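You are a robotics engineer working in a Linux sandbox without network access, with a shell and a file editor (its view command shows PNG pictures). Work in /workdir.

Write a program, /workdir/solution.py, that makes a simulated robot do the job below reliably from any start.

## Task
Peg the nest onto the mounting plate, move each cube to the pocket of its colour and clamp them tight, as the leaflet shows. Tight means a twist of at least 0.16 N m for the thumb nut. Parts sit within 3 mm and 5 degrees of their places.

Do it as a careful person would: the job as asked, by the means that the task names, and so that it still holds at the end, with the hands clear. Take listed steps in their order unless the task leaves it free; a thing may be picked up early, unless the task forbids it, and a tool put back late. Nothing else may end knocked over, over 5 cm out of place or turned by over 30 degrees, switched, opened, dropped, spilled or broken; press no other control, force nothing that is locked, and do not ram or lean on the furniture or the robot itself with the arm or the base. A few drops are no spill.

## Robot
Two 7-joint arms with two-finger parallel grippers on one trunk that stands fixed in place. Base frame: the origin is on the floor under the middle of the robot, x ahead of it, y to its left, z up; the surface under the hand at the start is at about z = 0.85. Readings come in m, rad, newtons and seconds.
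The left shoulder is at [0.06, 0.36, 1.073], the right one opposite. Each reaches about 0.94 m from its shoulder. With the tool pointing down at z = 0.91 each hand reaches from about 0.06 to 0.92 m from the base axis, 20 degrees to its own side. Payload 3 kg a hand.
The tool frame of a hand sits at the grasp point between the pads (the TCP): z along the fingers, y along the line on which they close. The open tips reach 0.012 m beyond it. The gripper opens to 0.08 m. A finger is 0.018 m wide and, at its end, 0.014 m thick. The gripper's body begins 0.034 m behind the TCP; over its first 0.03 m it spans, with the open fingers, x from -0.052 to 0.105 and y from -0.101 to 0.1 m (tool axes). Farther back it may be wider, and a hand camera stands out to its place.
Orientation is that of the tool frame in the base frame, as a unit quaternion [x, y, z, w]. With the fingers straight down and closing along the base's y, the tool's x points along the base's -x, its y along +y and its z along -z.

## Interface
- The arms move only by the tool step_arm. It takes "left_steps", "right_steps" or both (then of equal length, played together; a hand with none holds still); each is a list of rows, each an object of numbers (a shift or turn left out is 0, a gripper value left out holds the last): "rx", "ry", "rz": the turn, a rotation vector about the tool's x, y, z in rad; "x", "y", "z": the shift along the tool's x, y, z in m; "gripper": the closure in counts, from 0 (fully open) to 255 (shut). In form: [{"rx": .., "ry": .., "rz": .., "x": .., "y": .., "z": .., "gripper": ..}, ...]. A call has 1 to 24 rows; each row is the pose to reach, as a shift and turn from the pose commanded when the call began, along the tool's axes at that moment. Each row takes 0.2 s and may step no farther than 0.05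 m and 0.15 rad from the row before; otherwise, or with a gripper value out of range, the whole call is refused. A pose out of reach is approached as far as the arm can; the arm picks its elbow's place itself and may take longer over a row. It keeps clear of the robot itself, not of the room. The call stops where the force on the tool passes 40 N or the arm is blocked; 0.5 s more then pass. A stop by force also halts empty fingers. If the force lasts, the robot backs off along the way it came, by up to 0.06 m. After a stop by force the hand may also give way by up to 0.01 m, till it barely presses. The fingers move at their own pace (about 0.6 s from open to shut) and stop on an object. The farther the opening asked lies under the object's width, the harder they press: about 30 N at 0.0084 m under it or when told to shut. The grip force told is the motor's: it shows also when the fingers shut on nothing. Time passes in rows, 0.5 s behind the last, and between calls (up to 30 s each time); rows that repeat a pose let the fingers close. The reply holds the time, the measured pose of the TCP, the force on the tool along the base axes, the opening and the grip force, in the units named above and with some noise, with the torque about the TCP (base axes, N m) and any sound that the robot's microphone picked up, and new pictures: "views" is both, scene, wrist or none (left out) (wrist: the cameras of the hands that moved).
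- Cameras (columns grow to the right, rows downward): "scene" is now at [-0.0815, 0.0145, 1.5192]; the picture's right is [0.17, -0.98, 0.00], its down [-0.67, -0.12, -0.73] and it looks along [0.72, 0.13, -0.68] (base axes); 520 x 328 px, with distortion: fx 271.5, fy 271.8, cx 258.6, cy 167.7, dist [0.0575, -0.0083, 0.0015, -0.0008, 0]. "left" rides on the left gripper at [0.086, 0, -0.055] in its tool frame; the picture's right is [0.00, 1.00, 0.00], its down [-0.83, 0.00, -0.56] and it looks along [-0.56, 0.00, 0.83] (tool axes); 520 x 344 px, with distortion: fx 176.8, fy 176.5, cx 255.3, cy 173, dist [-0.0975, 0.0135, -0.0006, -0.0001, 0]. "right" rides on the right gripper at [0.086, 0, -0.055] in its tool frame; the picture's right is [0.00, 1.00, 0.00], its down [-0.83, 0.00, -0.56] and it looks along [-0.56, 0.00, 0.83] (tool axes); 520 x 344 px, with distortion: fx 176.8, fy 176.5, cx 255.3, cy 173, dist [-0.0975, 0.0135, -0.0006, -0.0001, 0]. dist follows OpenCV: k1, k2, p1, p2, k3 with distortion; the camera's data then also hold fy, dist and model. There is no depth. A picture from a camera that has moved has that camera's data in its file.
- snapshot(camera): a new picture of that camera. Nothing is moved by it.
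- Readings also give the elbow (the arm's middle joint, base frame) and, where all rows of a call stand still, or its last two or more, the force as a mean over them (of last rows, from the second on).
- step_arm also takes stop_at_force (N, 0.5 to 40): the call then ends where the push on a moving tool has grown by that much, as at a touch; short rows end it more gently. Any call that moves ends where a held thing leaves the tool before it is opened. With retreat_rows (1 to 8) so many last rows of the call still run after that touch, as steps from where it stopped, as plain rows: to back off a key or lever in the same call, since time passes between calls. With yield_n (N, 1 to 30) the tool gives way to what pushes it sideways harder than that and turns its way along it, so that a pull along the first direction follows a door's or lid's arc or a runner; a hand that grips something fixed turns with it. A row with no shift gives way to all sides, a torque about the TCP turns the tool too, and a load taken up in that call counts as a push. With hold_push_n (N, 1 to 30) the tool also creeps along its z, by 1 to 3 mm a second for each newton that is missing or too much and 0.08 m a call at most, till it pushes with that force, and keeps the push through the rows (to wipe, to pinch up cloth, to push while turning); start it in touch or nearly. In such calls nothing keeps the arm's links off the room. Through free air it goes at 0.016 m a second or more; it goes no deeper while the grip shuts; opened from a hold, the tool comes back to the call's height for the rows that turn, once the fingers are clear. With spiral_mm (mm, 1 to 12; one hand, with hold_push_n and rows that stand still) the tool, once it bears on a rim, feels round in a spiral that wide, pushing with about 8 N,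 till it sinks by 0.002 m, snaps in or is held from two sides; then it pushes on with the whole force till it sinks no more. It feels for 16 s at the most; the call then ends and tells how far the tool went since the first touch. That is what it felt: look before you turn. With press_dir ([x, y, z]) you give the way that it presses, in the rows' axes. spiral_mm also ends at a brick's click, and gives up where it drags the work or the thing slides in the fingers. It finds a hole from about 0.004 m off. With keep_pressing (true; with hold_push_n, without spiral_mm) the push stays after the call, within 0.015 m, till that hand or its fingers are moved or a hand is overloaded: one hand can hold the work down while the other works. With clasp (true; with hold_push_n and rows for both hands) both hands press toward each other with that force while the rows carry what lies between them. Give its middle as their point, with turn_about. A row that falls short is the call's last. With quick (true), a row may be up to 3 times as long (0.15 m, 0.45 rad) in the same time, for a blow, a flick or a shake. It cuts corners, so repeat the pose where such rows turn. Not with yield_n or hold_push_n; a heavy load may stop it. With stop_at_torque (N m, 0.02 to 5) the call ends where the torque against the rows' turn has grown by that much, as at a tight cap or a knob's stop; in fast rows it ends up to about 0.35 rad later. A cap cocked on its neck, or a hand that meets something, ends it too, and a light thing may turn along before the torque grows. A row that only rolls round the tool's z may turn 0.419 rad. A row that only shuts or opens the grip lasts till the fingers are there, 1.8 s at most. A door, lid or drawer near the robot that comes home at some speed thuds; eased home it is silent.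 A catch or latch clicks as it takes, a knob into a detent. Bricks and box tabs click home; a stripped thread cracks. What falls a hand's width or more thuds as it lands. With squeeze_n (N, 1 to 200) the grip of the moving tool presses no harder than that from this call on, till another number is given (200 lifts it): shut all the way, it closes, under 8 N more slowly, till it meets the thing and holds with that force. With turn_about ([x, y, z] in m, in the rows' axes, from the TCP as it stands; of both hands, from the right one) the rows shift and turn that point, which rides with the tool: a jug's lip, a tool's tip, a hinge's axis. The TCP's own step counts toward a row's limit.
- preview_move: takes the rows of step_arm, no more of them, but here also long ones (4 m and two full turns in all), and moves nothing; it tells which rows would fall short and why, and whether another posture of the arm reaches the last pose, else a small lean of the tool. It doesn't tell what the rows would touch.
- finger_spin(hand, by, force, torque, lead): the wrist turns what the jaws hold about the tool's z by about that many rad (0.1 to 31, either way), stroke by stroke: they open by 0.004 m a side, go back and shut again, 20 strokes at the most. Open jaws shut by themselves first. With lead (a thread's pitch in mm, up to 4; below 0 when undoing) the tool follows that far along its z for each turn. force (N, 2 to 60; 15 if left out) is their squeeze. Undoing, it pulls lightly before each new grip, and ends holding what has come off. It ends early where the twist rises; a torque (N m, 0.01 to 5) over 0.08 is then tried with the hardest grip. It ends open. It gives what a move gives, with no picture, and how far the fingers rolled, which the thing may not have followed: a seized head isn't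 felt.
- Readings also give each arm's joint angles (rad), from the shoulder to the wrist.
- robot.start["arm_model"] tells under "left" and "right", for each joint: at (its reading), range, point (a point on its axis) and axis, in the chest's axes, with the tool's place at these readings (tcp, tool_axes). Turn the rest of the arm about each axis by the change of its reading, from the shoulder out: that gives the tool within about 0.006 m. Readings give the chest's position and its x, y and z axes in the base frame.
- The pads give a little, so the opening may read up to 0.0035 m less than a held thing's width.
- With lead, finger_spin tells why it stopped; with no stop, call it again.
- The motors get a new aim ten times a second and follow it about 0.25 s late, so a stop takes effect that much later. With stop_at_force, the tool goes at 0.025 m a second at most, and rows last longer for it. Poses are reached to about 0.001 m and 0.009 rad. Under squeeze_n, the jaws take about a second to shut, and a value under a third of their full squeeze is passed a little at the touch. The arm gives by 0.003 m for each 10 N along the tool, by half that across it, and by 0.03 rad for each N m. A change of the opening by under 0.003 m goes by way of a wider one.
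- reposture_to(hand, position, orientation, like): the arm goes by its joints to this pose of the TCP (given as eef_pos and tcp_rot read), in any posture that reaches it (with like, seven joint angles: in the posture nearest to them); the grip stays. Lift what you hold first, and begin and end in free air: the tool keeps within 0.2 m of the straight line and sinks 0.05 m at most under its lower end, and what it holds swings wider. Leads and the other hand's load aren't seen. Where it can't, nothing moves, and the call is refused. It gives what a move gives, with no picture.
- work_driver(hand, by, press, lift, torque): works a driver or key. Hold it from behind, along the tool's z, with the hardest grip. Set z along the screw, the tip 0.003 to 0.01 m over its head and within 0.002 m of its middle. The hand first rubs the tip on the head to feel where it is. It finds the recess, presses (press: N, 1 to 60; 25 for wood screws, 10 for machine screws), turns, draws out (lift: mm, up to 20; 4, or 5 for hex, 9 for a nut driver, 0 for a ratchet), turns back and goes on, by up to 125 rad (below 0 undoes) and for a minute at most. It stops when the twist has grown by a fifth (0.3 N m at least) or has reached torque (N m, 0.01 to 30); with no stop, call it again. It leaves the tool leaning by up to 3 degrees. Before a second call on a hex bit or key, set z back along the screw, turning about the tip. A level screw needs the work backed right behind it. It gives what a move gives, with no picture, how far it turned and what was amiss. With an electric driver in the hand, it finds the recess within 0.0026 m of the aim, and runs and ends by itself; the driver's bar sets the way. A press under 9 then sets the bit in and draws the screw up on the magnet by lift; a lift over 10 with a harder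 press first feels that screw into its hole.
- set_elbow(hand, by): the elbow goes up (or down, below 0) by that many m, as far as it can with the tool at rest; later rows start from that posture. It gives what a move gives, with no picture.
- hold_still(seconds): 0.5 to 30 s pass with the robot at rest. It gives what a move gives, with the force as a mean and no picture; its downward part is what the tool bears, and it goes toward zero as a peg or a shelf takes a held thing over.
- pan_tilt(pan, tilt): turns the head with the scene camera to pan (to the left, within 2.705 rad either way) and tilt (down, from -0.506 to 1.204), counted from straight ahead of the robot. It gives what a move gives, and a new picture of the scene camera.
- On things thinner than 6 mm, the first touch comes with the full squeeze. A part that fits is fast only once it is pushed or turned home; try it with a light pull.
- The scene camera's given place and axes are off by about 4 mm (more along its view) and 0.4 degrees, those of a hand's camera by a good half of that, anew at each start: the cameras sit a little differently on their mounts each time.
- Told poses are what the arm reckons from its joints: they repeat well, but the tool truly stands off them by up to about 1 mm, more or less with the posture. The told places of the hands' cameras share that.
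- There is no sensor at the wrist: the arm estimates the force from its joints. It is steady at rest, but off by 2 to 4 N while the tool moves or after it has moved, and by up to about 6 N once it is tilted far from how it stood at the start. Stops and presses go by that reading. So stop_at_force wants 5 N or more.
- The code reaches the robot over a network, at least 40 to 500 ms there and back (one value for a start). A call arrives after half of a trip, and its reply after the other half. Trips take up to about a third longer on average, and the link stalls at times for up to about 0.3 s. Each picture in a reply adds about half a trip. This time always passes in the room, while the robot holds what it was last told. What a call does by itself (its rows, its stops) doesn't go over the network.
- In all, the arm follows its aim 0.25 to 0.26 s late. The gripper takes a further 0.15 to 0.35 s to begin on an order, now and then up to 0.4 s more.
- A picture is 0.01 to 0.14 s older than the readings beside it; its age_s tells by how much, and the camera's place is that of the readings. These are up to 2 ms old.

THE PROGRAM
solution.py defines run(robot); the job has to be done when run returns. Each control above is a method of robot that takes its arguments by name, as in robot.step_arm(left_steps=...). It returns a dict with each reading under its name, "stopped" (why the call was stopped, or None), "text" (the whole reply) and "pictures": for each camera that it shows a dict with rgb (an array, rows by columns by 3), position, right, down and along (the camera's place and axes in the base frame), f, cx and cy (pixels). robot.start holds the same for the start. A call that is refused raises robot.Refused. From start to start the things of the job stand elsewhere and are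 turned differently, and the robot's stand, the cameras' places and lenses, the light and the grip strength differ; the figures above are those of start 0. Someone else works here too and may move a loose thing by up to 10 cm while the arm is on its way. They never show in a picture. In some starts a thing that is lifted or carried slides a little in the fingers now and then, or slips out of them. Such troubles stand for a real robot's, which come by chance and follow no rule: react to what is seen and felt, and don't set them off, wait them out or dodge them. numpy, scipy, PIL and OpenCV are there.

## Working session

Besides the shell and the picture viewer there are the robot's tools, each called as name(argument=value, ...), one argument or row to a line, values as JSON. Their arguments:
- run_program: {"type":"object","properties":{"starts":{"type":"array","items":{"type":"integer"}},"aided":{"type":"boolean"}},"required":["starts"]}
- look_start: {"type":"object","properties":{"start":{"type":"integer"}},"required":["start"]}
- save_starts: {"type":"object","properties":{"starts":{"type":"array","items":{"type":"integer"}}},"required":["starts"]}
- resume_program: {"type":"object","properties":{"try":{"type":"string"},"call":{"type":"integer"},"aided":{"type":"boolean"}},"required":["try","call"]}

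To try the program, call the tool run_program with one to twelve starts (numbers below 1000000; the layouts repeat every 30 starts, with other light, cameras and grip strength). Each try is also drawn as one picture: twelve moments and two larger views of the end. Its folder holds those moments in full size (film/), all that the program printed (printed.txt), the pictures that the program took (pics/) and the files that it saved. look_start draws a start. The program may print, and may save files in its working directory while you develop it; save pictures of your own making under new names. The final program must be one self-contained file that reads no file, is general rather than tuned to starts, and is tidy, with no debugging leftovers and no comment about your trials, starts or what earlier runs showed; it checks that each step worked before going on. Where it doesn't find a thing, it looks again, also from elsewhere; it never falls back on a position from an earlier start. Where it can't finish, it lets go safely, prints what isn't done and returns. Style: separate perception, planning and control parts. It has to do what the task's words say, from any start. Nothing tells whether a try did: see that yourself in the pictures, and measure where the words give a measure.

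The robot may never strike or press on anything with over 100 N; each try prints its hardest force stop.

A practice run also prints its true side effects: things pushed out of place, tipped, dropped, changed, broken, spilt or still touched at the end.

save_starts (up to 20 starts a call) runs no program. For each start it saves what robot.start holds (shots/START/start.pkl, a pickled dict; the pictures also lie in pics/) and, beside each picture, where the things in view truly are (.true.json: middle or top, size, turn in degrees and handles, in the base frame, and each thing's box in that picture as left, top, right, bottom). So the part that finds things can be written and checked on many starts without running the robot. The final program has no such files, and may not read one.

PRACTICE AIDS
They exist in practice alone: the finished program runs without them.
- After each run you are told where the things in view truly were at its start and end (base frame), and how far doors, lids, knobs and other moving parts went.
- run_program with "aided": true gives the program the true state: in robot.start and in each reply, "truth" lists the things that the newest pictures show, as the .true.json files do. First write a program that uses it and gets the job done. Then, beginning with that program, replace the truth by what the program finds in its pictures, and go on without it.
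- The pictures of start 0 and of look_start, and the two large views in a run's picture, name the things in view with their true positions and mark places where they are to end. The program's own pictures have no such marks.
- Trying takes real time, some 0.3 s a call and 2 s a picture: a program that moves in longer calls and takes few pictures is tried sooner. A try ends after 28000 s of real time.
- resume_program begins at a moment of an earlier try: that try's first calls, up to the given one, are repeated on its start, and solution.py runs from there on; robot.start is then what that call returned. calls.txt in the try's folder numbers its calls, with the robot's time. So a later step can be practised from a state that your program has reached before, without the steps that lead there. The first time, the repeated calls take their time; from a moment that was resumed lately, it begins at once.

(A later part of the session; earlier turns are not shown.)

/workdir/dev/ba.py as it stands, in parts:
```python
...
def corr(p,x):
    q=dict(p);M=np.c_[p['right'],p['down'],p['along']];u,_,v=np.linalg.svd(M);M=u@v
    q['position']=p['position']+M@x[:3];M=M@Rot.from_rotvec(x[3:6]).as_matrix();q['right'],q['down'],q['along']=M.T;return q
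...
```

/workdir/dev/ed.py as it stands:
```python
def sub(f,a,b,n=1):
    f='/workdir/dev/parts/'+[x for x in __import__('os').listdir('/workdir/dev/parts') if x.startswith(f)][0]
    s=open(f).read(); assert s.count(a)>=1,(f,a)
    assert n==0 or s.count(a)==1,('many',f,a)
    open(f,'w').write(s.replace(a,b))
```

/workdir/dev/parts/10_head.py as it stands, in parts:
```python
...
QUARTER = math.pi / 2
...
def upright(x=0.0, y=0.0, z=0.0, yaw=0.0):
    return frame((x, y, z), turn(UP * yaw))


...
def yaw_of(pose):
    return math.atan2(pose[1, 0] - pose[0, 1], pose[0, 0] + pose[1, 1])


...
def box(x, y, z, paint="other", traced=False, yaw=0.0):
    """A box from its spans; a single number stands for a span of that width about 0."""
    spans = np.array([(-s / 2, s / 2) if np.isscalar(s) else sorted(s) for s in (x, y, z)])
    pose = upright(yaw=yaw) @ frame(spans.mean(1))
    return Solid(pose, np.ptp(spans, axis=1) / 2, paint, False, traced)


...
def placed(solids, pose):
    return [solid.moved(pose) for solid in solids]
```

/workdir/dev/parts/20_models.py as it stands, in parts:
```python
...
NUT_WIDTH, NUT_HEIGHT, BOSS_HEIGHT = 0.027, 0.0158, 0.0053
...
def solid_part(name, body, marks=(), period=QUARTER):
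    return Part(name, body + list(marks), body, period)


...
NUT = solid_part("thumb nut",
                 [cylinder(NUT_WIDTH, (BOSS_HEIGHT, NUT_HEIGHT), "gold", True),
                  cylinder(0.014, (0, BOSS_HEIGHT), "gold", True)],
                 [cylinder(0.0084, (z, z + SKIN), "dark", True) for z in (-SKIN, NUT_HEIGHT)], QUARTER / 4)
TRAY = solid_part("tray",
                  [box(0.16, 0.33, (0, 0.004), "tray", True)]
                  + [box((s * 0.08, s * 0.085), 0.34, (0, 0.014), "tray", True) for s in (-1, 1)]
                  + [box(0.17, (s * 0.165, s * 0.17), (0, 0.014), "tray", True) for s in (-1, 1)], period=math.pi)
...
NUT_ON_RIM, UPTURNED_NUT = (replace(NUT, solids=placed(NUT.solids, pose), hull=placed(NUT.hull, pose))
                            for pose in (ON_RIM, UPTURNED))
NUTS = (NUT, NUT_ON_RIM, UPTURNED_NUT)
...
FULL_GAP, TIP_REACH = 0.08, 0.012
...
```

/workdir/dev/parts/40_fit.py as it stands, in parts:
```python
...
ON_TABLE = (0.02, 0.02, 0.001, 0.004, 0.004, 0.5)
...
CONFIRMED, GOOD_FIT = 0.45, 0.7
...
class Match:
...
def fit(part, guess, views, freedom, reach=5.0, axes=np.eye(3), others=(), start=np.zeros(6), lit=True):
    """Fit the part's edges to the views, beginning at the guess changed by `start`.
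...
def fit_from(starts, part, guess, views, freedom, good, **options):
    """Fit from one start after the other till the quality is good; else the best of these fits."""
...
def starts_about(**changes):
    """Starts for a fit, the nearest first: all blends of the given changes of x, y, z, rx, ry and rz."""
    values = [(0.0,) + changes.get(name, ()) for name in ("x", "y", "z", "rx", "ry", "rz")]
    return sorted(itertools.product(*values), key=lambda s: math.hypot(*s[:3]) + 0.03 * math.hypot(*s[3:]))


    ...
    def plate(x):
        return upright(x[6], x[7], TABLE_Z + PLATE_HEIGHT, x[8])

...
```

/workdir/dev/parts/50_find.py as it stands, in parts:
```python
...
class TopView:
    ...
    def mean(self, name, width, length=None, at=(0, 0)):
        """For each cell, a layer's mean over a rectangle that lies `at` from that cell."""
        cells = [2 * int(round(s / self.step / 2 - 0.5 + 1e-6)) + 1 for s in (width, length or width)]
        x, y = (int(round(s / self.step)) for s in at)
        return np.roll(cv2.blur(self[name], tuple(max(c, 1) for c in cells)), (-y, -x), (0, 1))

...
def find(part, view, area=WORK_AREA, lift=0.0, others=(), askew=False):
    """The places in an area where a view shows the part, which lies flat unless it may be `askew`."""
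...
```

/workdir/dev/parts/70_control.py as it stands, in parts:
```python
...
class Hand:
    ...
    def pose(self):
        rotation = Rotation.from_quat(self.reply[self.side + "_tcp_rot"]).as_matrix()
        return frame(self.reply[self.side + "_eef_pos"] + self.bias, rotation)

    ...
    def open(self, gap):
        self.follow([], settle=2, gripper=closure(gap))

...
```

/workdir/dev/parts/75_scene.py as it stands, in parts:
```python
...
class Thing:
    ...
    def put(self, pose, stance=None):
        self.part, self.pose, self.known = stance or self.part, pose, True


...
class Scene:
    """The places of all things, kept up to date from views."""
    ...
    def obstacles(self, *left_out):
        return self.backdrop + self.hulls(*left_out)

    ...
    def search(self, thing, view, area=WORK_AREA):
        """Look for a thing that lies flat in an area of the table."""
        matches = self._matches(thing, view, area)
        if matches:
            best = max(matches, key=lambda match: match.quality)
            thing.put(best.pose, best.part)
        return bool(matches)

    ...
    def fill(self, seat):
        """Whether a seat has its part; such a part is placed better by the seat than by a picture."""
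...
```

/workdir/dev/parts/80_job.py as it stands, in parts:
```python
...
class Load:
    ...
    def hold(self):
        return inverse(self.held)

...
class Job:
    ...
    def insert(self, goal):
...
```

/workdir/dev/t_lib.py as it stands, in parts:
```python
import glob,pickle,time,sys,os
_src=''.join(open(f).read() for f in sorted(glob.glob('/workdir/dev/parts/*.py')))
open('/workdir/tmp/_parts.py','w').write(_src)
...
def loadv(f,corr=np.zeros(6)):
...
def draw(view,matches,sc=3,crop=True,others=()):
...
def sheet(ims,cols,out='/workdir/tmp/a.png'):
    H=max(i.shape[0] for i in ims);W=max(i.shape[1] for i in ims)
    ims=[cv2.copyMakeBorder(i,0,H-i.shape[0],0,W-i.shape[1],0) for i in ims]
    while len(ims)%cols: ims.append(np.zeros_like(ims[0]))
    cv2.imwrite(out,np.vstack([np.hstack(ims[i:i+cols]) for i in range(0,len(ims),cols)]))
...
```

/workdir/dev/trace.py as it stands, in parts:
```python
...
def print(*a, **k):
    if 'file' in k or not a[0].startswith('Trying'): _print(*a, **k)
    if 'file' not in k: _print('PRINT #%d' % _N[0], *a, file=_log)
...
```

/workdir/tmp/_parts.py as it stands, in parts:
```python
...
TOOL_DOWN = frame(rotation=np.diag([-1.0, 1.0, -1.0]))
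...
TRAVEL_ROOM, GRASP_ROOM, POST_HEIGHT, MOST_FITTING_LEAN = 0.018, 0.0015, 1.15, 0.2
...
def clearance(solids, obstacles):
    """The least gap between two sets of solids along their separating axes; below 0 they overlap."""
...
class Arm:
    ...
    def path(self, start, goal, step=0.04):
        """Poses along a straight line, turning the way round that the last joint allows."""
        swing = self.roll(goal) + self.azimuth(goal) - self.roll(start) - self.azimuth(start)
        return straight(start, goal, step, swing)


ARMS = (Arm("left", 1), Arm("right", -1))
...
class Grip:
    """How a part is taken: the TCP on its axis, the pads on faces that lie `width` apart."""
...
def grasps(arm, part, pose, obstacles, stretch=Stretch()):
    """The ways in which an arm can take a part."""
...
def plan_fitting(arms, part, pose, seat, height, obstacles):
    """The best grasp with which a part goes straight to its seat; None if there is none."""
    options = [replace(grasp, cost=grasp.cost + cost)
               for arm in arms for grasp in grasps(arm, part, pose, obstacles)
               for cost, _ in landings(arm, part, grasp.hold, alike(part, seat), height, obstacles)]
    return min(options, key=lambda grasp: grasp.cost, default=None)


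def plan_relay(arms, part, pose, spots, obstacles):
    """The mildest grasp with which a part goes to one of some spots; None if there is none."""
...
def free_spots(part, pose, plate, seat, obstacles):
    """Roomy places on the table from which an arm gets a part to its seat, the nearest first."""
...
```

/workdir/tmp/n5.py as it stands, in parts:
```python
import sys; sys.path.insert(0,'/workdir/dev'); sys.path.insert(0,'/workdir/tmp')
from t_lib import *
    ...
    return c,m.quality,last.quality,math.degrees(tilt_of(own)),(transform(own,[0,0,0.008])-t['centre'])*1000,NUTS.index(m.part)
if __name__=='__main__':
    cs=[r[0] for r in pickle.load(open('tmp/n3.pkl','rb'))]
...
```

View /workdir/runs/032_start133/film.png

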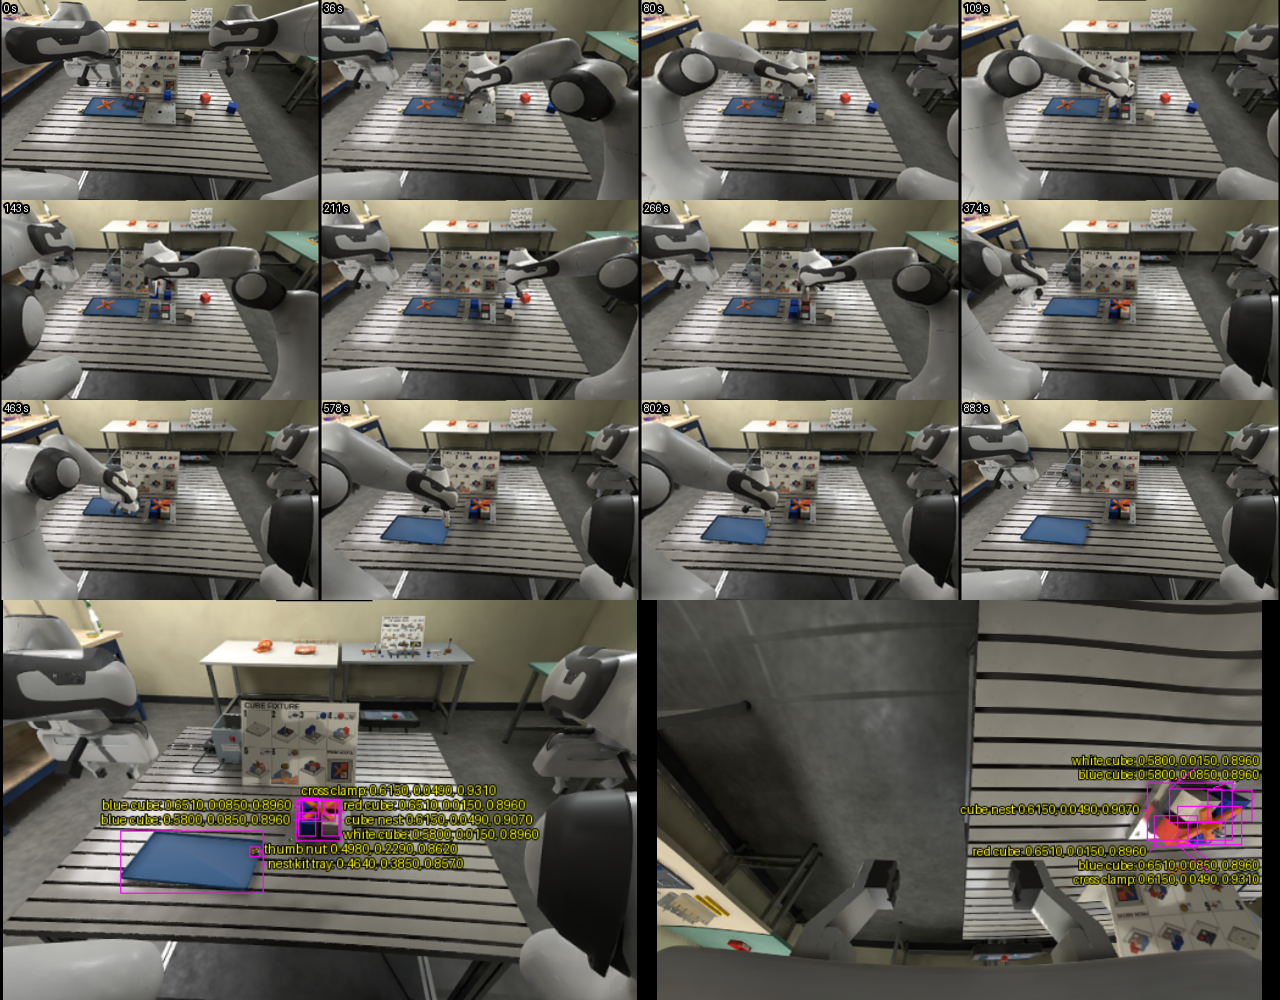

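```bash
cd /workdir && grep -h "fit tray" runs/03[02]_*/log.txt | awk '{$1=$1};1' | cut -c1-140 | head -30; grep -E "calib|fit tray" runs/032_start154/log.txt; cat > tmp/d1.py <<'EOF'
import sys; sys.path.insert(0,'/workdir/dev')
from t_lib import *
def built(px,py,tray=None):
    s=Scene(); s.plate.put(upright(px,py,0.865))
    for seat,th in zip(s.seats[:-1],s.parts):
        th.put(seat.pose); s.fill(seat)
    if tray: s.tray.put(upright(*tray))
    return s
if __name__=='__main__':
    s=built(0.615,0.049,(0.66,0.359,0.85,0))
    s.nut.put(upright(0.5515,0.1722,0.85),UPTURNED_NUT)
    ob=s.obstacles(s.nut)
    for arm in ARMS: print(arm.side,[(round(math.degrees(yaw_of(g.hold@TOOL_DOWN))),g.opening,round(g.cost,1)) for g in grasps(arm,s.nut.part,s.nut.pose,ob)])
    sp=free_spots(s.nut.part,s.nut.pose,s.plate.pose,s.seats[-1].pose,ob); print(len(sp))
    print(plan_relay(ARMS,s.nut.part,s.nut.pose,sp,ob))
EOF
python3 tmp/d1.py
```

```text
fit tray (0.7084 0.3571 0.8499 y0.1 t0.0) d [0. 0. 0.] q 0.65/0.84 n777 found v1 err [-1.6 -2.9 -0.1] dyaw 0.1 truetilt 0
fit tray (0.7053 0.4144 0.8500 y-1.1 t0.0) d [0. 0. 0.] q 0.56/0.76 n797 found v1 err [-4.7 4.4 -0. ] dyaw -1.1 truetilt 0
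fit tray (0.6553 0.2601 0.8503 y-0.2 t0.0) d [0. 0. 0.] q 0.63/0.86 n778 found v1 err [-4.7 0.1 0.3] dyaw -0.2 truetilt 0
fit tray (0.6597 0.3106 0.8502 y-0.2 t0.0) d [0. 0. 0.] q 0.63/0.82 n779 found v1 err [-0.3 0.6 0.2] dyaw -0.2 truetilt 0
fit tray (0.7091 0.2093 0.8501 y0.3 t0.0) d [0. 0. 0.] q 0.61/0.44 n780 found v1
fit tray (0.6595 0.3588 0.8501 y-0.0 t0.0) d [0. 0. 0.] q 0.63/0.81 n780 found v1 err [-0.5 -1.2 0.1] dyaw -0.0 truetilt 0
fit tray (0.6559 0.3047 0.8500 y-0.1 t0.0) d [0. 0. 0.] q 0.58/0.76 n779 found v1 err [-4.1 -5.3 -0. ] dyaw -0.1 truetilt 0
fit tray (0.6588 0.3110 0.8503 y0.0 t0.0) d [0. 0. 0.] q 0.68/0.84 n780 found v1 err [-1.2 1. 0.3] dyaw 0.0 truetilt 0
fit tray (0.7085 0.3090 0.8500 y0.3 t0.0) d [0. 0. 0.] q 0.54/0.84 n779 found v1 err [-1.5 -1. -0. ] dyaw 0.3 truetilt 0
fit tray (0.7093 0.3109 0.8501 y-0.5 t0.0) d [0. 0. 0.] q 0.57/0.76 n779 found v1 err [-0.7 0.9 0.1] dyaw -0.5 truetilt 0
fit tray (0.7083 0.3572 0.8500 y0.2 t0.0) d [0. 0. 0.] q 0.67/0.84 n780 found v1 err [-1.7 -2.8 -0. ] dyaw 0.2 truetilt 0
fit tray (0.6597 0.3104 0.8503 y-0.1 t0.0) d [0. 0. 0.] q 0.63/0.82 n780 found v1 err [-0.3 0.4 0.3] dyaw -0.1 truetilt 0
fit tray (0.7091 0.2093 0.8501 y0.3 t0.0) d [0. 0. 0.] q 0.61/0.44 n780 found v1
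fit tray (0.6591 0.3589 0.8501 y0.0 t0.0) d [0. 0. 0.] q 0.62/0.81 n779 found v1 err [-0.9 -1.1 0.1] dyaw 0.0 truetilt 0
fit tray (0.6557 0.3046 0.8500 y-0.1 t0.0) d [0. 0. 0.] q 0.64/0.77 n780 found v1 err [-4.3 -5.4 -0. ] dyaw -0.1 truetilt 0
fit tray (0.7086 0.3088 0.8499 y0.3 t0.0) d [0. 0. 0.] q 0.55/0.84 n780 found v1 err [-1.4 -1.2 -0.1] dyaw 0.3 truetilt 0
fit tray (0.7094 0.3095 0.8503 y-0.3 t0.0) d [0. 0. 0.] q 0.60/0.76 n780 found v1 err [-0.6 -0.5 0.3] dyaw -0.3 truetilt 0
fit tray (0.7064 0.4084 0.8501 y-0.7 t0.0) d [0. 0. 0.] q 0.57/0.76 n793 found v1 err [-3.6 -1.6 0.1] dyaw -0.7 truetilt 0
fit tray (0.6546 0.3526 0.8500 y0.2 t0.0) d [0. 0. 0.] q 0.61/0.64 n779 found v1 err [-5.4 -6.4 -0. ] dyaw 0.2 truetilt 0
fit tray (0.6608 0.1588 0.8502 y-0.2 t0.0) d [0. 0. 0.] q 0.69/1.00 n779 found v1
   fit tray (0.6546 0.3526 0.8500 y0.2 t0.0) d [0. 0. 0.] q 0.61/0.64 n779  found v1 err [-5.4 -6.4 -0. ] dyaw 0.2 truetilt 0
   calib 5 [ 0.0001  0.0024  0.0011 -0.0046  0.0003  0.001 ] (0.6146 0.0490 0.8650 y-0.2 t0.0)
   calib 5 [ 0.0017  0.0042 -0.0024 -0.0051  0.0043  0.003 ] (0.6154 0.0478 0.8650 y0.2 t0.0)
left [(-90, 0.056, 1.6)]
right []
214
Grasp(arm=Arm(side='left', sign=1), hold=array([[ 0.  ,  1.  ,  0.  ,  0.  ],
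       [ 1.  , -0.  ,  0.  ,  0.  ],
       [ 0.  ,  0.  , -1.  ,  0.01],
       [ 0.  ,  0.  ,  0.  ,  1.  ]]), held=array([[ 0.  ,  1.  ,  0.  ,  0.  ],
       [ 1.  , -0.  ,  0.  ,  0.  ],
       [ 0.  ,  0.  , -1.  ,  0.01],
       [ 0.  ,  0.  ,  0.  ,  1.  ]]), opening=0.056, cost=11.639416327218626)
```

```bash
cd /workdir && cat > tmp/e4.py <<'EOF'
import sys; sys.path.insert(0,'dev')
from ed import sub
sub('20','''def finger_solids(gap):''','''def jaw_sweep(gap):
    """The room through which the finger tips pass in shutting."""
    return [box(0.019, gap, (-0.006, TIP_REACH))]


def finger_solids(gap):''')
sub('60','''                if room > GRASP_ROOM:
                    cost''','''                if room > GRASP_ROOM and clearance(placed(jaw_sweep(opening), tool), obstacles) > GRASP_ROOM:
                    cost''')
sub('60','''    NUT: Grip(NUT_WIDTH, (0.016, 0.019, 0.0215), QUARTER * np.arange(16) / 4, (0.056, 0.044, 0.036)),
    UPTURNED_NUT: Grip(NUT_WIDTH, (0.0142, 0.0165), QUARTER * np.arange(16) / 4, (0.056, 0.044, 0.036)),
''','''    NUT: Grip(NUT_WIDTH, (0.016, 0.019, 0.0215), ALL_ROUND, (0.056, 0.044, 0.036)),
    UPTURNED_NUT: Grip(NUT_WIDTH, (0.0142, 0.0165), ALL_ROUND, (0.056, 0.044, 0.036)),
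''')
sub('60','''GRIPS = {''','''ALL_ROUND = np.linspace(0, 2 * math.pi, 32, False)
GRIPS = {''')
EOF
python3 tmp/e4.py && cat > tmp/d2.py <<'EOF'
import sys; sys.path.insert(0,'/workdir/dev'); sys.path.insert(0,'/workdir/tmp')
from d1 import *
from multiprocessing import Pool
def one(seed):
    r=np.random.default_rng(seed)
    px,py=r.choice([0.615,0.665,0.715]),r.choice([-0.15,-0.1,-0.05,0,0.05,0.1])
    s=built(px,py,(px+0.045,py+0.31,0.85,0))
    while True:
        part=NUTS[r.choice(3,p=[0.55,0.12,0.33])]
        x,y=px+r.uniform(-0.18,0.18),py+r.uniform(0.05,0.5)
        ob=s.obstacles(s.nut); yaw=r.uniform(0,6.28)
        for z in (0.85,0.854,0.865):
            P=upright(x,y,z+0.0003,yaw)
            if clearance(placed(part.hull,P),ob)>0: break
        else: continue
        if z>0.85 and clearance(placed([box(0.002,0.002,(-0.002,0))],P),ob)>0: continue
        break
    s.nut.put(P,part); t0=time.time(); seat=s.seats[-1]
    g=plan_fitting(ARMS,part,P,seat.pose,seat.hover,ob) if part is NUT else None
    g=g or plan_relay(ARMS,part,P,free_spots(part,P,s.plate.pose,seat.pose,ob),ob)
    return NUTS.index(part),z,x-px,y-py,g is not None,time.time()-t0,px,py,yaw
if __name__=='__main__':
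    with Pool(2) as P: R=np.array(P.map(one,range(400),4))
    for k in range(3):
        for z in (0.85,0.854,0.865):
            m=(R[:,0]==k)&(R[:,1]==z); print(k,z,m.sum(),'fail',(m&(R[:,4]==0)).sum())
    np.set_printoptions(precision=3)
    print(R[R[:,4]==0][:,[0,1,2,3,5,6,7,8]]); print('time',np.percentile(R[:,5],[50,90,100]))
EOF
OMP_NUM_THREADS=1 OPENBLAS_NUM_THREADS=1 timeout 570 python3 tmp/d2.py
```

```text
0 0.85 118 fail 0
0 0.854 68 fail 1
0 0.865 14 fail 0
1 0.85 30 fail 8
1 0.854 15 fail 6
1 0.865 8 fail 1
2 0.85 82 fail 1
2 0.854 52 fail 3
2 0.865 13 fail 1
[[ 1.     0.85   0.022  0.118  0.627  0.715 -0.1    2.717]
 [ 1.     0.85  -0.134  0.101  0.984  0.615  0.05   4.103]
 [ 1.     0.85   0.147  0.164  0.249  0.715 -0.05   3.698]
 [ 2.     0.854  0.101  0.18   6.947  0.665  0.     4.354]
 [ 2.     0.865  0.083  0.059  7.403  0.715  0.     3.392]
 [ 1.     0.865 -0.076  0.069  0.764  0.715  0.1    6.115]
 [ 2.     0.854  0.103  0.442  4.688  0.665  0.1    2.023]
 [ 1.     0.85   0.012  0.117  0.545  0.665  0.     0.514]
 [ 1.     0.854  0.091  0.361  0.543  0.665  0.1    1.329]
 [ 1.     0.85  -0.05   0.18   0.56   0.715  0.05   6.219]
 [ 1.     0.85   0.027  0.12   0.517  0.715 -0.15   5.002]
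 [ 1.     0.854 -0.018  0.321  0.31   0.715  0.05   5.561]
 [ 1.     0.854  0.108  0.337  0.515  0.665  0.1    1.003]
 [ 1.     0.854  0.018  0.171  0.24   0.665  0.     2.295]
 [ 1.     0.85   0.139  0.132  0.239  0.665 -0.05   4.743]
 [ 2.     0.854 -0.006  0.171 14.203  0.665 -0.05   0.858]
 [ 0.     0.854  0.111  0.173 15.793  0.665 -0.1    5.123]
 [ 2.     0.85  -0.053  0.114  6.276  0.715 -0.1    1.91 ]
 [ 1.     0.854  0.108  0.16   0.194  0.715 -0.05   4.142]
 [ 1.     0.85  -0.111  0.072  0.614  0.665  0.05   6.017]
 [ 1.     0.854  0.086  0.393  0.406  0.665  0.1    1.764]]
time [ 1.573  3.734 15.793]
```

```bash
cd /workdir && python3 - <<'EOF'
import sys; sys.path.insert(0,'dev')
from ed import sub
sub('60','(0.056, 0.044), topple=0.7)','(0.056, 0.044, 0.036), most_skew=0.3, topple=0.7)')
EOF
sed -e 's/p=\[0.55,0.12,0.33\]/p=[0,1,0]/; s/range(400)/range(120)/' tmp/d2.py > tmp/d3.py; OMP_NUM_THREADS=1 OPENBLAS_NUM_THREADS=1 timeout 570 python3 tmp/d3.py; grep -h "PICK thumb nut/RIM" -A0 runs/03*/log.txt | cut -c1-170;  grep -l "PICK thumb nut/RIM" runs/03*/log.txt
```

```text
0 0.85 0 fail 0
0 0.854 0 fail 0
0 0.865 0 fail 0
1 0.85 70 fail 6
1 0.854 40 fail 6
1 0.865 10 fail 4
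2 0.85 0 fail 0
2 0.854 0 fail 0
2 0.865 0 fail 0
[[ 1.     0.85   0.113  0.091  1.586  0.715 -0.1    3.769]
 [ 1.     0.854  0.108  0.312  2.102  0.715 -0.15   0.591]
 [ 1.     0.85  -0.047  0.219  2.99   0.665  0.     6.201]
 [ 1.     0.85   0.118  0.117  1.381  0.715  0.1    3.22 ]
 [ 1.     0.854  0.112  0.168  1.323  0.715  0.1    0.485]
 [ 1.     0.85   0.147  0.164  0.902  0.715 -0.05   3.698]
 [ 1.     0.85   0.159  0.077  0.944  0.665  0.05   4.336]
 [ 1.     0.865 -0.013  0.097  4.435  0.615  0.05   6.072]
 [ 1.     0.854  0.101  0.18   2.963  0.665  0.     4.354]
 [ 1.     0.854  0.094  0.336  2.253  0.715 -0.1    1.282]
 [ 1.     0.85   0.147  0.207  1.054  0.715  0.1    4.292]
 [ 1.     0.865  0.083  0.059  2.982  0.715  0.     3.392]
 [ 1.     0.854 -0.015  0.246  3.034  0.715  0.1    4.165]
 [ 1.     0.865  0.08   0.071  4.695  0.615 -0.1    2.069]
 [ 1.     0.865 -0.076  0.069  4.907  0.715  0.1    6.115]
 [ 1.     0.854  0.103  0.316  2.799  0.615  0.1    1.848]]
time [0.16  2.107 4.907]
PICK thumb nut/RIM (0.5324 0.0710 0.8492 y4.4 t9.8) right lean 0.17 settle [-0.15  0.63 -0.06] open 0.056 cost 11.7 [-0.0004  0.0009  0.0169]
--
PICK thumb nut/RIM (0.5780 0.0445 0.8504 y-2.4 t30.1) left lean 0.52 settle [-0.23  1.17 -0.08] open 0.044 cost 12.6 [0.0027 0.0013 0.0162]
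--
PICK thumb nut/RIM (0.5257 0.2278 0.8482 y-86.9 t0.0) left lean 0.00 settle [-0.   0.7  0. ] open 0.056 cost 10.7 [0.    0.    0.017]
--
PICK thumb nut/RIM (0.5204 0.1120 0.8489 y179.1 t25.6) left lean 0.45 settle [-0.   -0.25  0.  ] open 0.056 cost 11.1 [0.0026 0.     0.0164]
runs/030_start131/log.txt
runs/032_start120/log.txt
```

```bash
cd /workdir && cat > tmp/t1.py <<'EOF'
import sys; sys.path.insert(0,'/workdir/dev')
from t_lib import *
import re
for d in sorted(glob.glob('runs/028*')+glob.glob('runs/032*')):
    L=open(d+'/log.txt').read().split('\n'); snaps=[]; corr={}; bias={}; plate=None; tray=None
    for l in L:
        m=re.match(r"#(\d+) snapshot \{'camera': '(\w+)'",l)
        if m: snaps.append((int(m.group(1)),m.group(2)))
        if l.startswith('   calib'):
            corr[snaps[-1][1]]=np.array([float(x) for x in re.search(r'\[(.*?)\]',l).group(1).split()])
            p=[float(x) for x in re.search(r'\((\S+) (\S+) (\S+) y(\S+) ',l).groups()]
            plate=plate or p; bias[snaps[-1][1]]=np.array(plate[:3])-p[:3]
        if l.startswith('   fit tray') and tray is None:
            p=[float(x) for x in re.search(r'\((\S+) (\S+) (\S+) y(\S+) ',l).groups()]; tray=upright(*p[:3],math.radians(p[3]))
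    if tray is None: print(d,'no tray'); continue
    true=np.array([round(plate[0]/0.005)*0.005+0.045,round(plate[1]/0.05)*0.05+0.31])
    out=[]
    for n,side in [s for s in snaps[:4] if s[1]=='left']:
        v=loadv(f'{d}/{n:03d}.pkl',corr[side]); m=fit(TRAY,tray,[v],ON_TABLE,6.0)
        out.append('%s y%.1f q%.2f*%.2f'%((m.pose[:2,3]-true)*1000,math.degrees(yaw_of(m.pose)),m.support,m.colour))
    print(d[5:],(tray[:2,3]-true)*1000,out)
EOF
python3 tmp/t1.py
```

```text
028_start102 [-0.6 -3. ] ['[ 3.78 -0.81] y0.6 q0.52*0.53', '[-0.92 -0.76] y-0.2 q0.72*0.55']
028_start105 [-1.8  0.7] ['[-0.43  0.68] y0.7 q0.52*0.78', '[-0.52 -1.68] y-0.1 q0.61*0.73']
028_start106 [2.6 3.4] ['[ 4.08 -1.87] y0.1 q0.51*0.56', '[1.34 3.46] y-0.0 q0.63*0.56']
028_start107 [-1.4 -2.6] ['[-1.83 -1.42] y0.2 q0.48*0.76', '[ 0.27 -1.  ] y0.1 q0.61*0.80']
028_start110 [1.5 4. ] ['[-2.79  4.36] y-0.1 q0.47*0.76', '[-1.    4.48] y-0.1 q0.56*0.80']
028_start112 [ 4.  -2.8] ['[ 1.11 -1.17] y-0.3 q0.48*0.39', '[ 2.06 -1.63] y0.4 q0.71*0.44']
028_start114 [-10.3   6.1] ['[-5.7  -0.32] y-0.5 q0.42*0.70', '[-6.06 -1.48] y-0.5 q0.39*0.59']
028_start116 [-1.6  7.4] ['[0.54 3.99] y0.0 q0.50*0.72', '[0.02 1.08] y-0.0 q0.56*0.68']
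028_start117 [ 0.  -2.3] ['[-0.66 -2.42] y0.2 q0.57*0.90', '[ 0.05 -1.78] y0.0 q0.77*0.92']
028_start118 [-1.6 -0.7] ['[ 0.21 -1.55] y0.0 q0.49*0.70', '[-0.19 -1.84] y-0.0 q0.65*0.73']
028_start93 [-2.8  3. ] ['[-4.47  0.36] y0.3 q0.51*0.87', '[ 1.09 -0.07] y0.3 q0.69*0.92']
028_start95 [ 0.6 -4.1] ['[ 3.83 -1.66] y0.1 q0.56*0.55', '[ 0.46 -3.92] y-0.5 q0.72*0.53']
032_start120 [-1.7 -2.8] ['[-2.96 -2.41] y0.4 q0.49*0.84', '[-0.08 -3.78] y0.2 q0.69*0.84']
032_start129 [-0.3  0.4] ['[-2.34 -1.45] y-0.0 q0.47*0.76', '[ 0.78 -1.66] y-0.4 q0.60*0.82']
032_start131 [-0.9 -0.7] ['[-0.33 -1.99] y0.8 q0.46*0.42', '[1.36 0.06] y-0.5 q0.66*0.41']
032_start133 [-0.9 -1.1] ['[ 3.09 -1.4 ] y1.0 q0.58*0.80', '[ 1.22 -3.51] y-0.4 q0.59*0.76']
032_start138 [-4.3 -5.4] ['[-0.87 -0.5 ] y0.2 q0.49*0.76', '[-1.26 -1.76] y-0.1 q0.58*0.76']
032_start145 [-1.4 -1.2] ['[-1.59  0.12] y0.1 q0.52*0.76', '[ 0.62 -2.54] y0.3 q0.56*0.84']
032_start149 [-0.6 -0.5] ['[-2.64 -2.04] y-0.2 q0.46*0.82', '[ 0.04 -2.16] y-0.3 q0.62*0.76']
032_start152 [-3.6 -1.6] ['[-1.79 -0.72] y-0.1 q0.55*0.73', '[-0.68 -1.  ] y-0.8 q0.58*0.76']
032_start154 [-5.4 -7.4] ['[-6.09  3.28] y-0.0 q0.38*0.70', '[ 0.12 -5.37] y0.3 q0.66*0.62']
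032_start157 [ 0.8 -1.2] ['[4.21 1.15] y0.5 q0.55*1.00', '[ 1.64 -0.82] y1.1 q0.73*1.00']
```

```bash
cd /workdir && cat > tmp/t2.py <<'EOF'
import sys; sys.path.insert(0,'/workdir/dev')
from t_lib import *
import re
ims=[]
for d in sorted(glob.glob('runs/028*')+glob.glob('runs/032*')):
    L=open(d+'/log.txt').read().split('\n'); snaps=[]; corr={}; bias={}; plate=None; tray=None; near=[]
    for l in L:
        m=re.match(r"#(\d+) snapshot \{'camera': '(\w+)'",l)
        if m: snaps.append((int(m.group(1)),m.group(2)))
        if l.startswith('   calib'):
            corr[snaps[-1][1]]=np.array([float(x) for x in re.search(r'\[(.*?)\]',l).group(1).split()])
            p=[float(x) for x in re.search(r'\((\S+) (\S+) (\S+) y(\S+) ',l).groups()]
            plate=plate or p; bias[snaps[-1][1]]=np.array(plate[:3])-p[:3]
        if l.startswith('   fit tray') and tray is None:
            p=[float(x) for x in re.search(r'\((\S+) (\S+) (\S+) y(\S+) ',l).groups()]; tray=upright(*p[:3],math.radians(p[3]))
        if l.startswith(('PICK cross','PICK thumb')) and len(near)<2: near.append(snaps[-2:])
    true=np.array([round(plate[0]/0.005)*0.005+0.045,round(plate[1]/0.05)*0.05+0.31])
    out=[]; first=tray
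    for pair in near:
        vs=[loadv(f'{d}/{n:03d}.pkl',corr[side]) for n,side in pair]
        m=fit_from(starts_about(x=(-0.004,0.004),y=(-0.004,0.004)),TRAY,tray,vs,(0.005,0.005,0.0003,0.002,0.002,0.015),GOOD_FIT,lit=False)
        out.append('%s y%.1f q%.2f n%d'%(((m.pose[:2,3]-true)*1000).round(1),math.degrees(yaw_of(m.pose)),m.support,m.count))
        if m.support>0.45: tray=m.pose
        if len(ims)<2 and '114' in d: ims+= [draw(v,[m],1.4,False) for v in vs]
    print(d[5:],(first[:2,3]-true)*1000,out)
sheet(ims,2)
EOF
python3 tmp/t2.py
```

```text
028_start102 [-0.6 -3. ] ['[-0.2  0.8] y-0.2 q0.56 n1529', '[-0.1  1. ] y-0.0 q0.52 n1206']
028_start105 [-1.8  0.7] ['[-0.4 -0.4] y0.1 q0.66 n1688', '[-2.  -3.9] y0.2 q0.54 n992']
028_start106 [2.6 3.4] ['[ 1.5 -0. ] y-0.2 q0.58 n1536', '[ 4.6 -0.3] y0.0 q0.56 n869']
028_start107 [-1.4 -2.6] ['[-0.1 -0.8] y0.4 q0.60 n1513', '[-1.  -1.1] y0.6 q0.54 n1131']
028_start110 [1.5 4. ] ['[-1.   1.1] y-0.0 q0.55 n1944', '[-0.7  0.3] y0.0 q0.55 n1052']
028_start112 [ 4.  -2.8] ['[ 2.  -1.2] y0.3 q0.59 n1481', '[3.6 0.1] y0.2 q0.51 n936']
028_start114 [-10.3   6.1] ['[-5.   0.2] y-0.4 q0.40 n1730', '[-12.7  -0.2] y-0.7 q0.27 n664']
028_start116 [-1.6  7.4] ['[-1.6  2.5] y-0.1 q0.54 n1974', '[1.1 0.6] y-0.1 q0.57 n1009']
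028_start117 [ 0.  -2.3] ['[-0.2  2.1] y0.1 q0.57 n1645', '[ 1.8 -0.2] y-0.1 q0.59 n1066']
028_start118 [-1.6 -0.7] ['[ 0.4 -1.3] y0.1 q0.63 n1623', '[-0.1 -1.5] y-0.0 q0.60 n1195']
028_start93 [-2.8  3. ] ['[-0.8  0.7] y0.2 q0.60 n1587', '[2.7 0.6] y0.3 q0.51 n1025']
028_start95 [ 0.6 -4.1] ['[1.  0.7] y0.0 q0.63 n1948', '[ 1.  -1.3] y-0.2 q0.58 n944']
032_start120 [-1.7 -2.8] ['[-0.9 -1.5] y0.1 q0.61 n1680', '[-1.6 -1.4] y-0.1 q0.56 n1367']
032_start129 [-0.3  0.4] ['[0.7 1.4] y-0.0 q0.53 n1944', '[ 3.4 -0.8] y-0.2 q0.62 n1168']
032_start131 [-0.9 -0.7] ['[0.1 1.8] y-0.3 q0.58 n1496', '[-0.7  0.5] y-0.4 q0.60 n1256']
032_start133 [-0.9 -1.1] ['[0.3 1.5] y0.1 q0.52 n1949', '[0.1 3.7] y-0.1 q0.51 n945']
032_start138 [-4.3 -5.4] ['[-0.6 -0.5] y0.1 q0.53 n1915', '[2.7 0. ] y0.2 q0.44 n1140']
032_start145 [-1.4 -1.2] ['[-0.6  0.4] y0.2 q0.51 n1840', '[-0.1  0.6] y0.1 q0.54 n1866']
032_start149 [-0.6 -0.5] ['[-0.9 -0.1] y-0.1 q0.58 n1924', '[ 1.7 -0.8] y-0.3 q0.51 n815']
032_start152 [-3.6 -1.6] ['[-1.   0.3] y-0.1 q0.58 n1919', '[ 2.  -0.3] y-0.2 q0.54 n1212']
032_start154 [-5.4 -7.4] ['[ 1.1 -2. ] y0.4 q0.59 n1911', '[ 0.6 -1. ] y0.1 q0.58 n1104']
032_start157 [ 0.8 -1.2] ['[ 3.7 -0.1] y0.7 q0.58 n977', '[1.1 1. ] y1.2 q0.57 n1167']
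```

View /workdir/tmp/a.png

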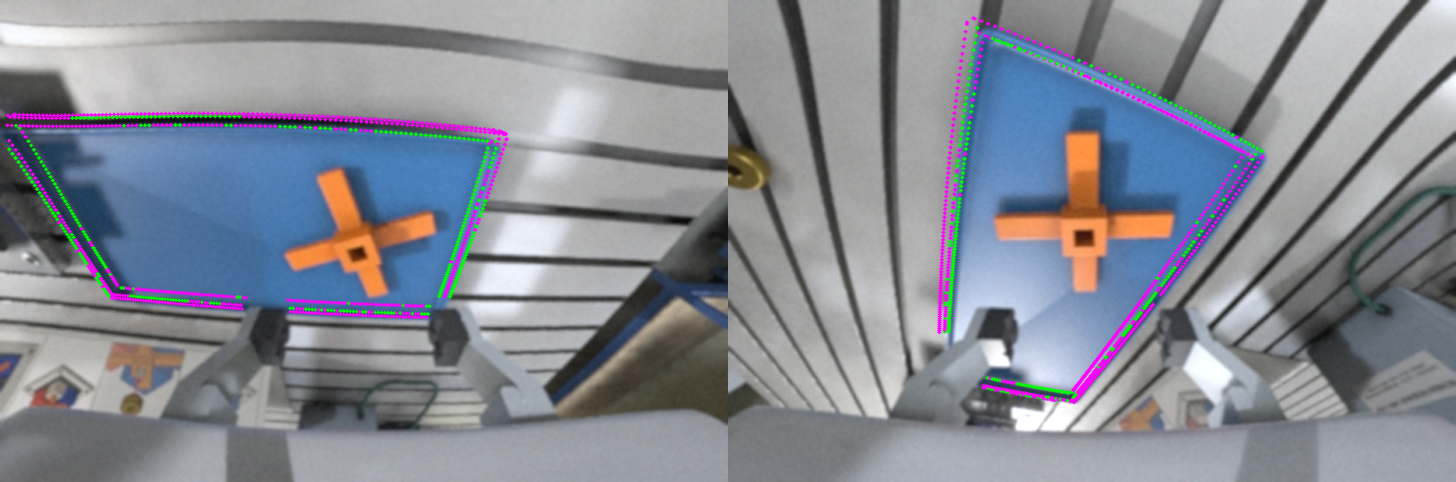

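```bash
cd /workdir && cat > tmp/t3.py <<'EOF'
import sys; sys.path.insert(0,'/workdir/dev')
from t_lib import *
import re
def load():
  C=[]
  for d in sorted(glob.glob('runs/028*')+glob.glob('runs/032*')):
    L=open(d+'/log.txt').read().split('\n'); snaps=[]; corr={}; bias={}; plate=None; tray=None; near=[]
    for l in L:
        m=re.match(r"#(\d+) snapshot \{'camera': '(\w+)'",l)
        if m: snaps.append((int(m.group(1)),m.group(2)))
        if l.startswith('   calib'):
            corr[snaps[-1][1]]=np.array([float(x) for x in re.search(r'\[(.*?)\]',l).group(1).split()])
            p=[float(x) for x in re.search(r'\((\S+) (\S+) (\S+) y(\S+) ',l).groups()]
            plate=plate or p
        if l.startswith('   fit tray') and tray is None:
            p=[float(x) for x in re.search(r'\((\S+) (\S+) (\S+) y(\S+) ',l).groups()]; tray=upright(*p[:3],math.radians(p[3]))
        if l.startswith(('PICK cross','PICK thumb')) and len(near)<2: near.append(snaps[-2:])
    true=np.array([round(plate[0]/0.005)*0.005+0.045,round(plate[1]/0.05)*0.05+0.31])
    C.append((d,true,tray,[[loadv(f'{d}/{n:03d}.pkl',corr[side]) for n,side in pair] for pair in near],[loadv(f'{d}/{n:03d}.pkl') for n,s in snaps[:4] if s=='left']))
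  return C
def tray(w,h,W=0.17,Ln=0.34,fl=0.004):
    return solid_part("tray",[box(W-2*w,Ln-2*w,(0,fl),"tray",True)]+[box((s*(W/2-w),s*W/2),Ln,(0,h),"tray",True) for s in(-1,1)]+[box(W,(s*(Ln/2-w),s*Ln/2),(0,h),"tray",True) for s in(-1,1)],period=math.pi)
if __name__=='__main__':
  C=load()
  for a in [(0.005,0.014),(0.004,0.014),(0.003,0.014),(0.002,0.014),(0.003,0.012),(0.003,0.014,0.172,0.342),(0.003,0.014,0.168,0.338)]:
    T=tray(*a); q=[];e=[]
    for d,true,_,pairs,_ in C[::2]:
        m=fit(T,upright(*true,0.85),pairs[0],(0.002,0.002,0.0003,0.002,0.002,0.005),2.0,lit=False); q.append(m.support); e.append((m.pose[:2,3]-true)*1000)
    print(a,np.mean(q).round(3),np.std(e,0))
EOF
python3 tmp/t3.py; python3 -c "
import pickle;print([t for t in pickle.load(open('/workdir/runs/032_start133/192.pkl','rb'))['truth'] if 'tray' in t['name']])"
```

```text
(0.005, 0.014) 0.552 [0.81 0.8 ]
(0.004, 0.014) 0.611 [0.9  0.66]
(0.003, 0.014) 0.688 [0.9  0.54]
(0.002, 0.014) 0.663 [0.88 0.65]
(0.003, 0.012) 0.518 [0.66 0.62]
(0.003, 0.014, 0.172, 0.342) 0.576 [0.48 0.55]
(0.003, 0.014, 0.168, 0.338) 0.556 [0.62 0.8 ]
[{'name': 'nest kit tray', 'centre': [0.66, 0.358, 0.857], 'size': [0.34, 0.17, 0.014], 'yaw': -90.0, 'tilt': 0, 'foot_top_z': [0.85, 0.864]}]
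```

```bash
cd /workdir && python3 - <<'EOF'
import sys; sys.path.insert(0,'dev')
from ed import sub
sub('20','''                  [box(0.16, 0.33, (0, 0.004), "tray", True)]
                  + [box((s * 0.08, s * 0.085), 0.34, (0, 0.014), "tray", True) for s in (-1, 1)]
                  + [box(0.17, (s * 0.165, s * 0.17), (0, 0.014), "tray", True) for s in (-1, 1)], period=math.pi)''',
'''                  [box(0.164, 0.334, (0, 0.004), "tray", True)]
                  + [box((s * 0.082, s * 0.085), 0.34, (0, 0.014), "tray", True) for s in (-1, 1)]
                  + [box(0.17, (s * 0.167, s * 0.17), (0, 0.014), "tray", True) for s in (-1, 1)], period=math.pi)''')
EOF
cat > tmp/t4.py <<'EOF'
import sys; sys.path.insert(0,'/workdir/tmp')
from t3 import *
for d,true,old,pairs,far in load():
    ms=next(ms for v in far[::-1] if (ms:=find(TRAY,v)))
    m=max(ms,key=lambda m:m.quality); pose=m.pose; out=['%s q%.2f'%(((pose[:2,3]-true)*1000).round(0),m.quality)]
    t0=time.time()
    for vs in pairs:
        m=fit_from(starts_about(x=(-0.005,0.005),y=(-0.005,0.005)),TRAY,pose,vs,(0.005,0.005,0.0003,0.002,0.002,0.015),0.6,lit=False)
        out.append('%s y%.1f q%.2f'%(((m.pose[:2,3]-true)*1000).round(1),math.degrees(yaw_of(m.pose)),m.support))
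        if m.support>0.5: pose=m.pose
    print(d[5:],out,'%.1f'%(time.time()-t0))
EOF
python3 tmp/t4.py
```

```text
028_start102 ['[-0. -1.] q0.39', '[-0.5  1.1] y-0.0 q0.77', '[-0.5  1.1] y-0.1 q0.51'] 1.9
028_start105 ['[-4. -1.] q0.35', '[-0.8 -0.5] y-0.0 q0.76', '[-1.3  0.1] y0.1 q0.75'] 0.5
028_start106 ['[2. 4.] q0.39', '[1.5 3.3] y-0.2 q0.71', '[ 3.9 -0.2] y-0.2 q0.67'] 2.1
028_start107 ['[-3. -4.] q0.47', '[-0.4 -0.6] y0.3 q0.67', '[1.1 0.1] y0.4 q0.49'] 2.2
028_start110 ['[0. 3.] q0.39', '[-1.1  1.2] y-0.0 q0.66', '[-0.9 -1.8] y0.0 q0.54'] 2.1
028_start112 ['[ 3. -5.] q0.29', '[ 1.4 -1.1] y0.3 q0.68', '[-0.1 -0.4] y0.3 q0.65'] 0.5
028_start114 ['[-3. -0.] q0.27', '[ 1.1 -0.9] y-0.0 q0.64', '[ 7.2 -2.5] y0.7 q0.41'] 2.2
028_start116 ['[-3.  3.] q0.37', '[-1.8  0.7] y-0.2 q0.67', '[-0.8 -0.4] y-0.3 q0.61'] 0.6
028_start117 ['[ 0. -2.] q0.59', '[-0.3  0.1] y-0.2 q0.78', '[ 0.8 -0.7] y-0.6 q0.58'] 2.3
028_start118 ['[-2. -3.] q0.44', '[-0.1 -0.4] y-0.0 q0.77', '[ 0.1 -0.7] y-0.1 q0.63'] 0.6
028_start93 ['[-5.  3.] q0.49', '[-0.9  0.9] y0.2 q0.72', '[2.8 1.4] y0.3 q0.57'] 2.7
028_start95 ['[ 1. -3.] q0.37', '[ 1.  -1.2] y-0.2 q0.73', '[ 0.9 -1.6] y-0.2 q0.66'] 0.6
032_start120 ['[-4. -0.] q0.48', '[-1.5 -1.6] y-0.1 q0.67', '[ 1.1 -1.2] y-0.1 q0.53'] 2.8
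032_start129 ['[-1. -2.] q0.47', '[ 0.5 -0.5] y-0.2 q0.66', '[ 3.8 -0.8] y-0.1 q0.58'] 3.3
032_start131 ['[-0. -2.] q0.27', '[-0.2  0.1] y-0.4 q0.68', '[-0.6  0.8] y-0.4 q0.56'] 2.7
032_start133 ['[-2. -3.] q0.42', '[ 0.8 -0.4] y-0.2 q0.66', '[ 1.5 -1.2] y-0.3 q0.60'] 2.2
032_start138 ['[-4. -3.] q0.43', '[-0.6 -2.2] y0.0 q0.62', '[ 2.6 -1.4] y-0.0 q0.49'] 2.8
032_start145 ['[-5.  0.] q0.52', '[-1.1  0.2] y0.3 q0.63', '[-0.8  0.6] y0.2 q0.65'] 2.2
032_start149 ['[-2. -2.] q0.38', '[-1.2 -0.3] y-0.3 q0.66', '[ 1.9 -0.3] y-0.3 q0.56'] 2.7
032_start152 ['[-5. -2.] q0.35', '[-1.1  0.7] y-0.3 q0.74', '[-0.5  0.7] y-0.1 q0.53'] 4.1
032_start154 ['[-5. -9.] q0.34', '[ 1.  -6.6] y0.1 q0.68', '[ 0.9 -2.5] y0.4 q0.69'] 2.2
032_start157 ['[-0. -3.] q0.55', '[ 4.  -0.2] y1.0 q0.61', '[1.3 1.1] y1.2 q0.65'] 0.5
```

```bash
cd /workdir && python3 - <<'EOF'
import glob,re,collections
G=collections.defaultdict(list)
for f in sorted(glob.glob('runs/0[23]*/log.txt')):
    L=open(f).read().split('\n'); cur=None
    for i,l in enumerate(L):
        if l.startswith('PICK'): cur=(l.split('(')[0], float(re.search(r' t(\S+)\)',l).group(1))>5)
        if cur and l.startswith('#') and 'g255' in l:
            g=float(re.search(r'gap (\S+)',L[i+1]).group(1))
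            if g>0.005: G[cur].append(round(g*1000,1))
            cur=None
for k,v in G.items(): print(k,len(v),sorted(v) if 'nut' in k[0] else (min(v),sorted(v)[-4:]))
EOF
```

```text
('PICK nest ', False) 50 (11.7, [12.0, 12.0, 12.0, 12.0])
('PICK blue cube ', False) 122 (49.1, [49.8, 51.2, 51.2, 52.8])
('PICK red cube ', False) 51 (49.1, [49.7, 49.8, 49.8, 51.8])
('PICK white cube ', False) 52 (49.1, [49.8, 50.4, 51.3, 52.4])
('PICK cross clamp ', False) 53 (27.2, [27.6, 27.6, 27.7, 27.7])
('PICK thumb nut ', True) 13 [15.9, 25.8, 26.2, 26.4, 26.5, 26.7, 26.7, 26.8, 26.9, 27.0, 27.0, 27.2, 27.6]
('PICK thumb nut ', False) 53 [26.0, 26.2, 26.2, 26.2, 26.2, 26.2, 26.3, 26.3, 26.3, 26.3, 26.3, 26.4, 26.4, 26.6, 26.6, 26.6, 26.7, 26.8, 26.8, 26.9, 27.0, 27.0, 27.0, 27.0, 27.0, 27.0, 27.0, 27.0, 27.0, 27.0, 27.0, 27.0, 27.0, 27.1, 27.2, 27.2, 27.2, 27.2, 27.2, 27.2, 27.2, 27.3, 27.3, 27.3, 27.3, 27.4, 27.4, 27.4, 27.4, 27.4, 27.6, 27.6, 27.6]
('PICK nest ', True) 4 (11.7, [11.7, 11.8, 11.8, 11.9])
('PICK thumb nut/UP ', False) 27 [26.0, 26.2, 26.2, 26.3, 26.4, 26.4, 26.6, 26.8, 27.3, 29.0, 29.1, 29.1, 29.1, 29.1, 29.1, 29.1, 29.1, 29.1, 29.1, 29.1, 29.1, 29.1, 29.1, 29.1, 29.1, 29.1, 29.8]
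('PICK thumb nut/UP ', True) 3 [26.2, 27.0, 27.4]
('PICK cross clamp ', True) 2 (27.3, [27.3, 27.4])
('PICK thumb nut/RIM ', True) 3 [27.0, 27.0, 27.3]
('PICK thumb nut/RIM ', False) 1 [26.2]
```

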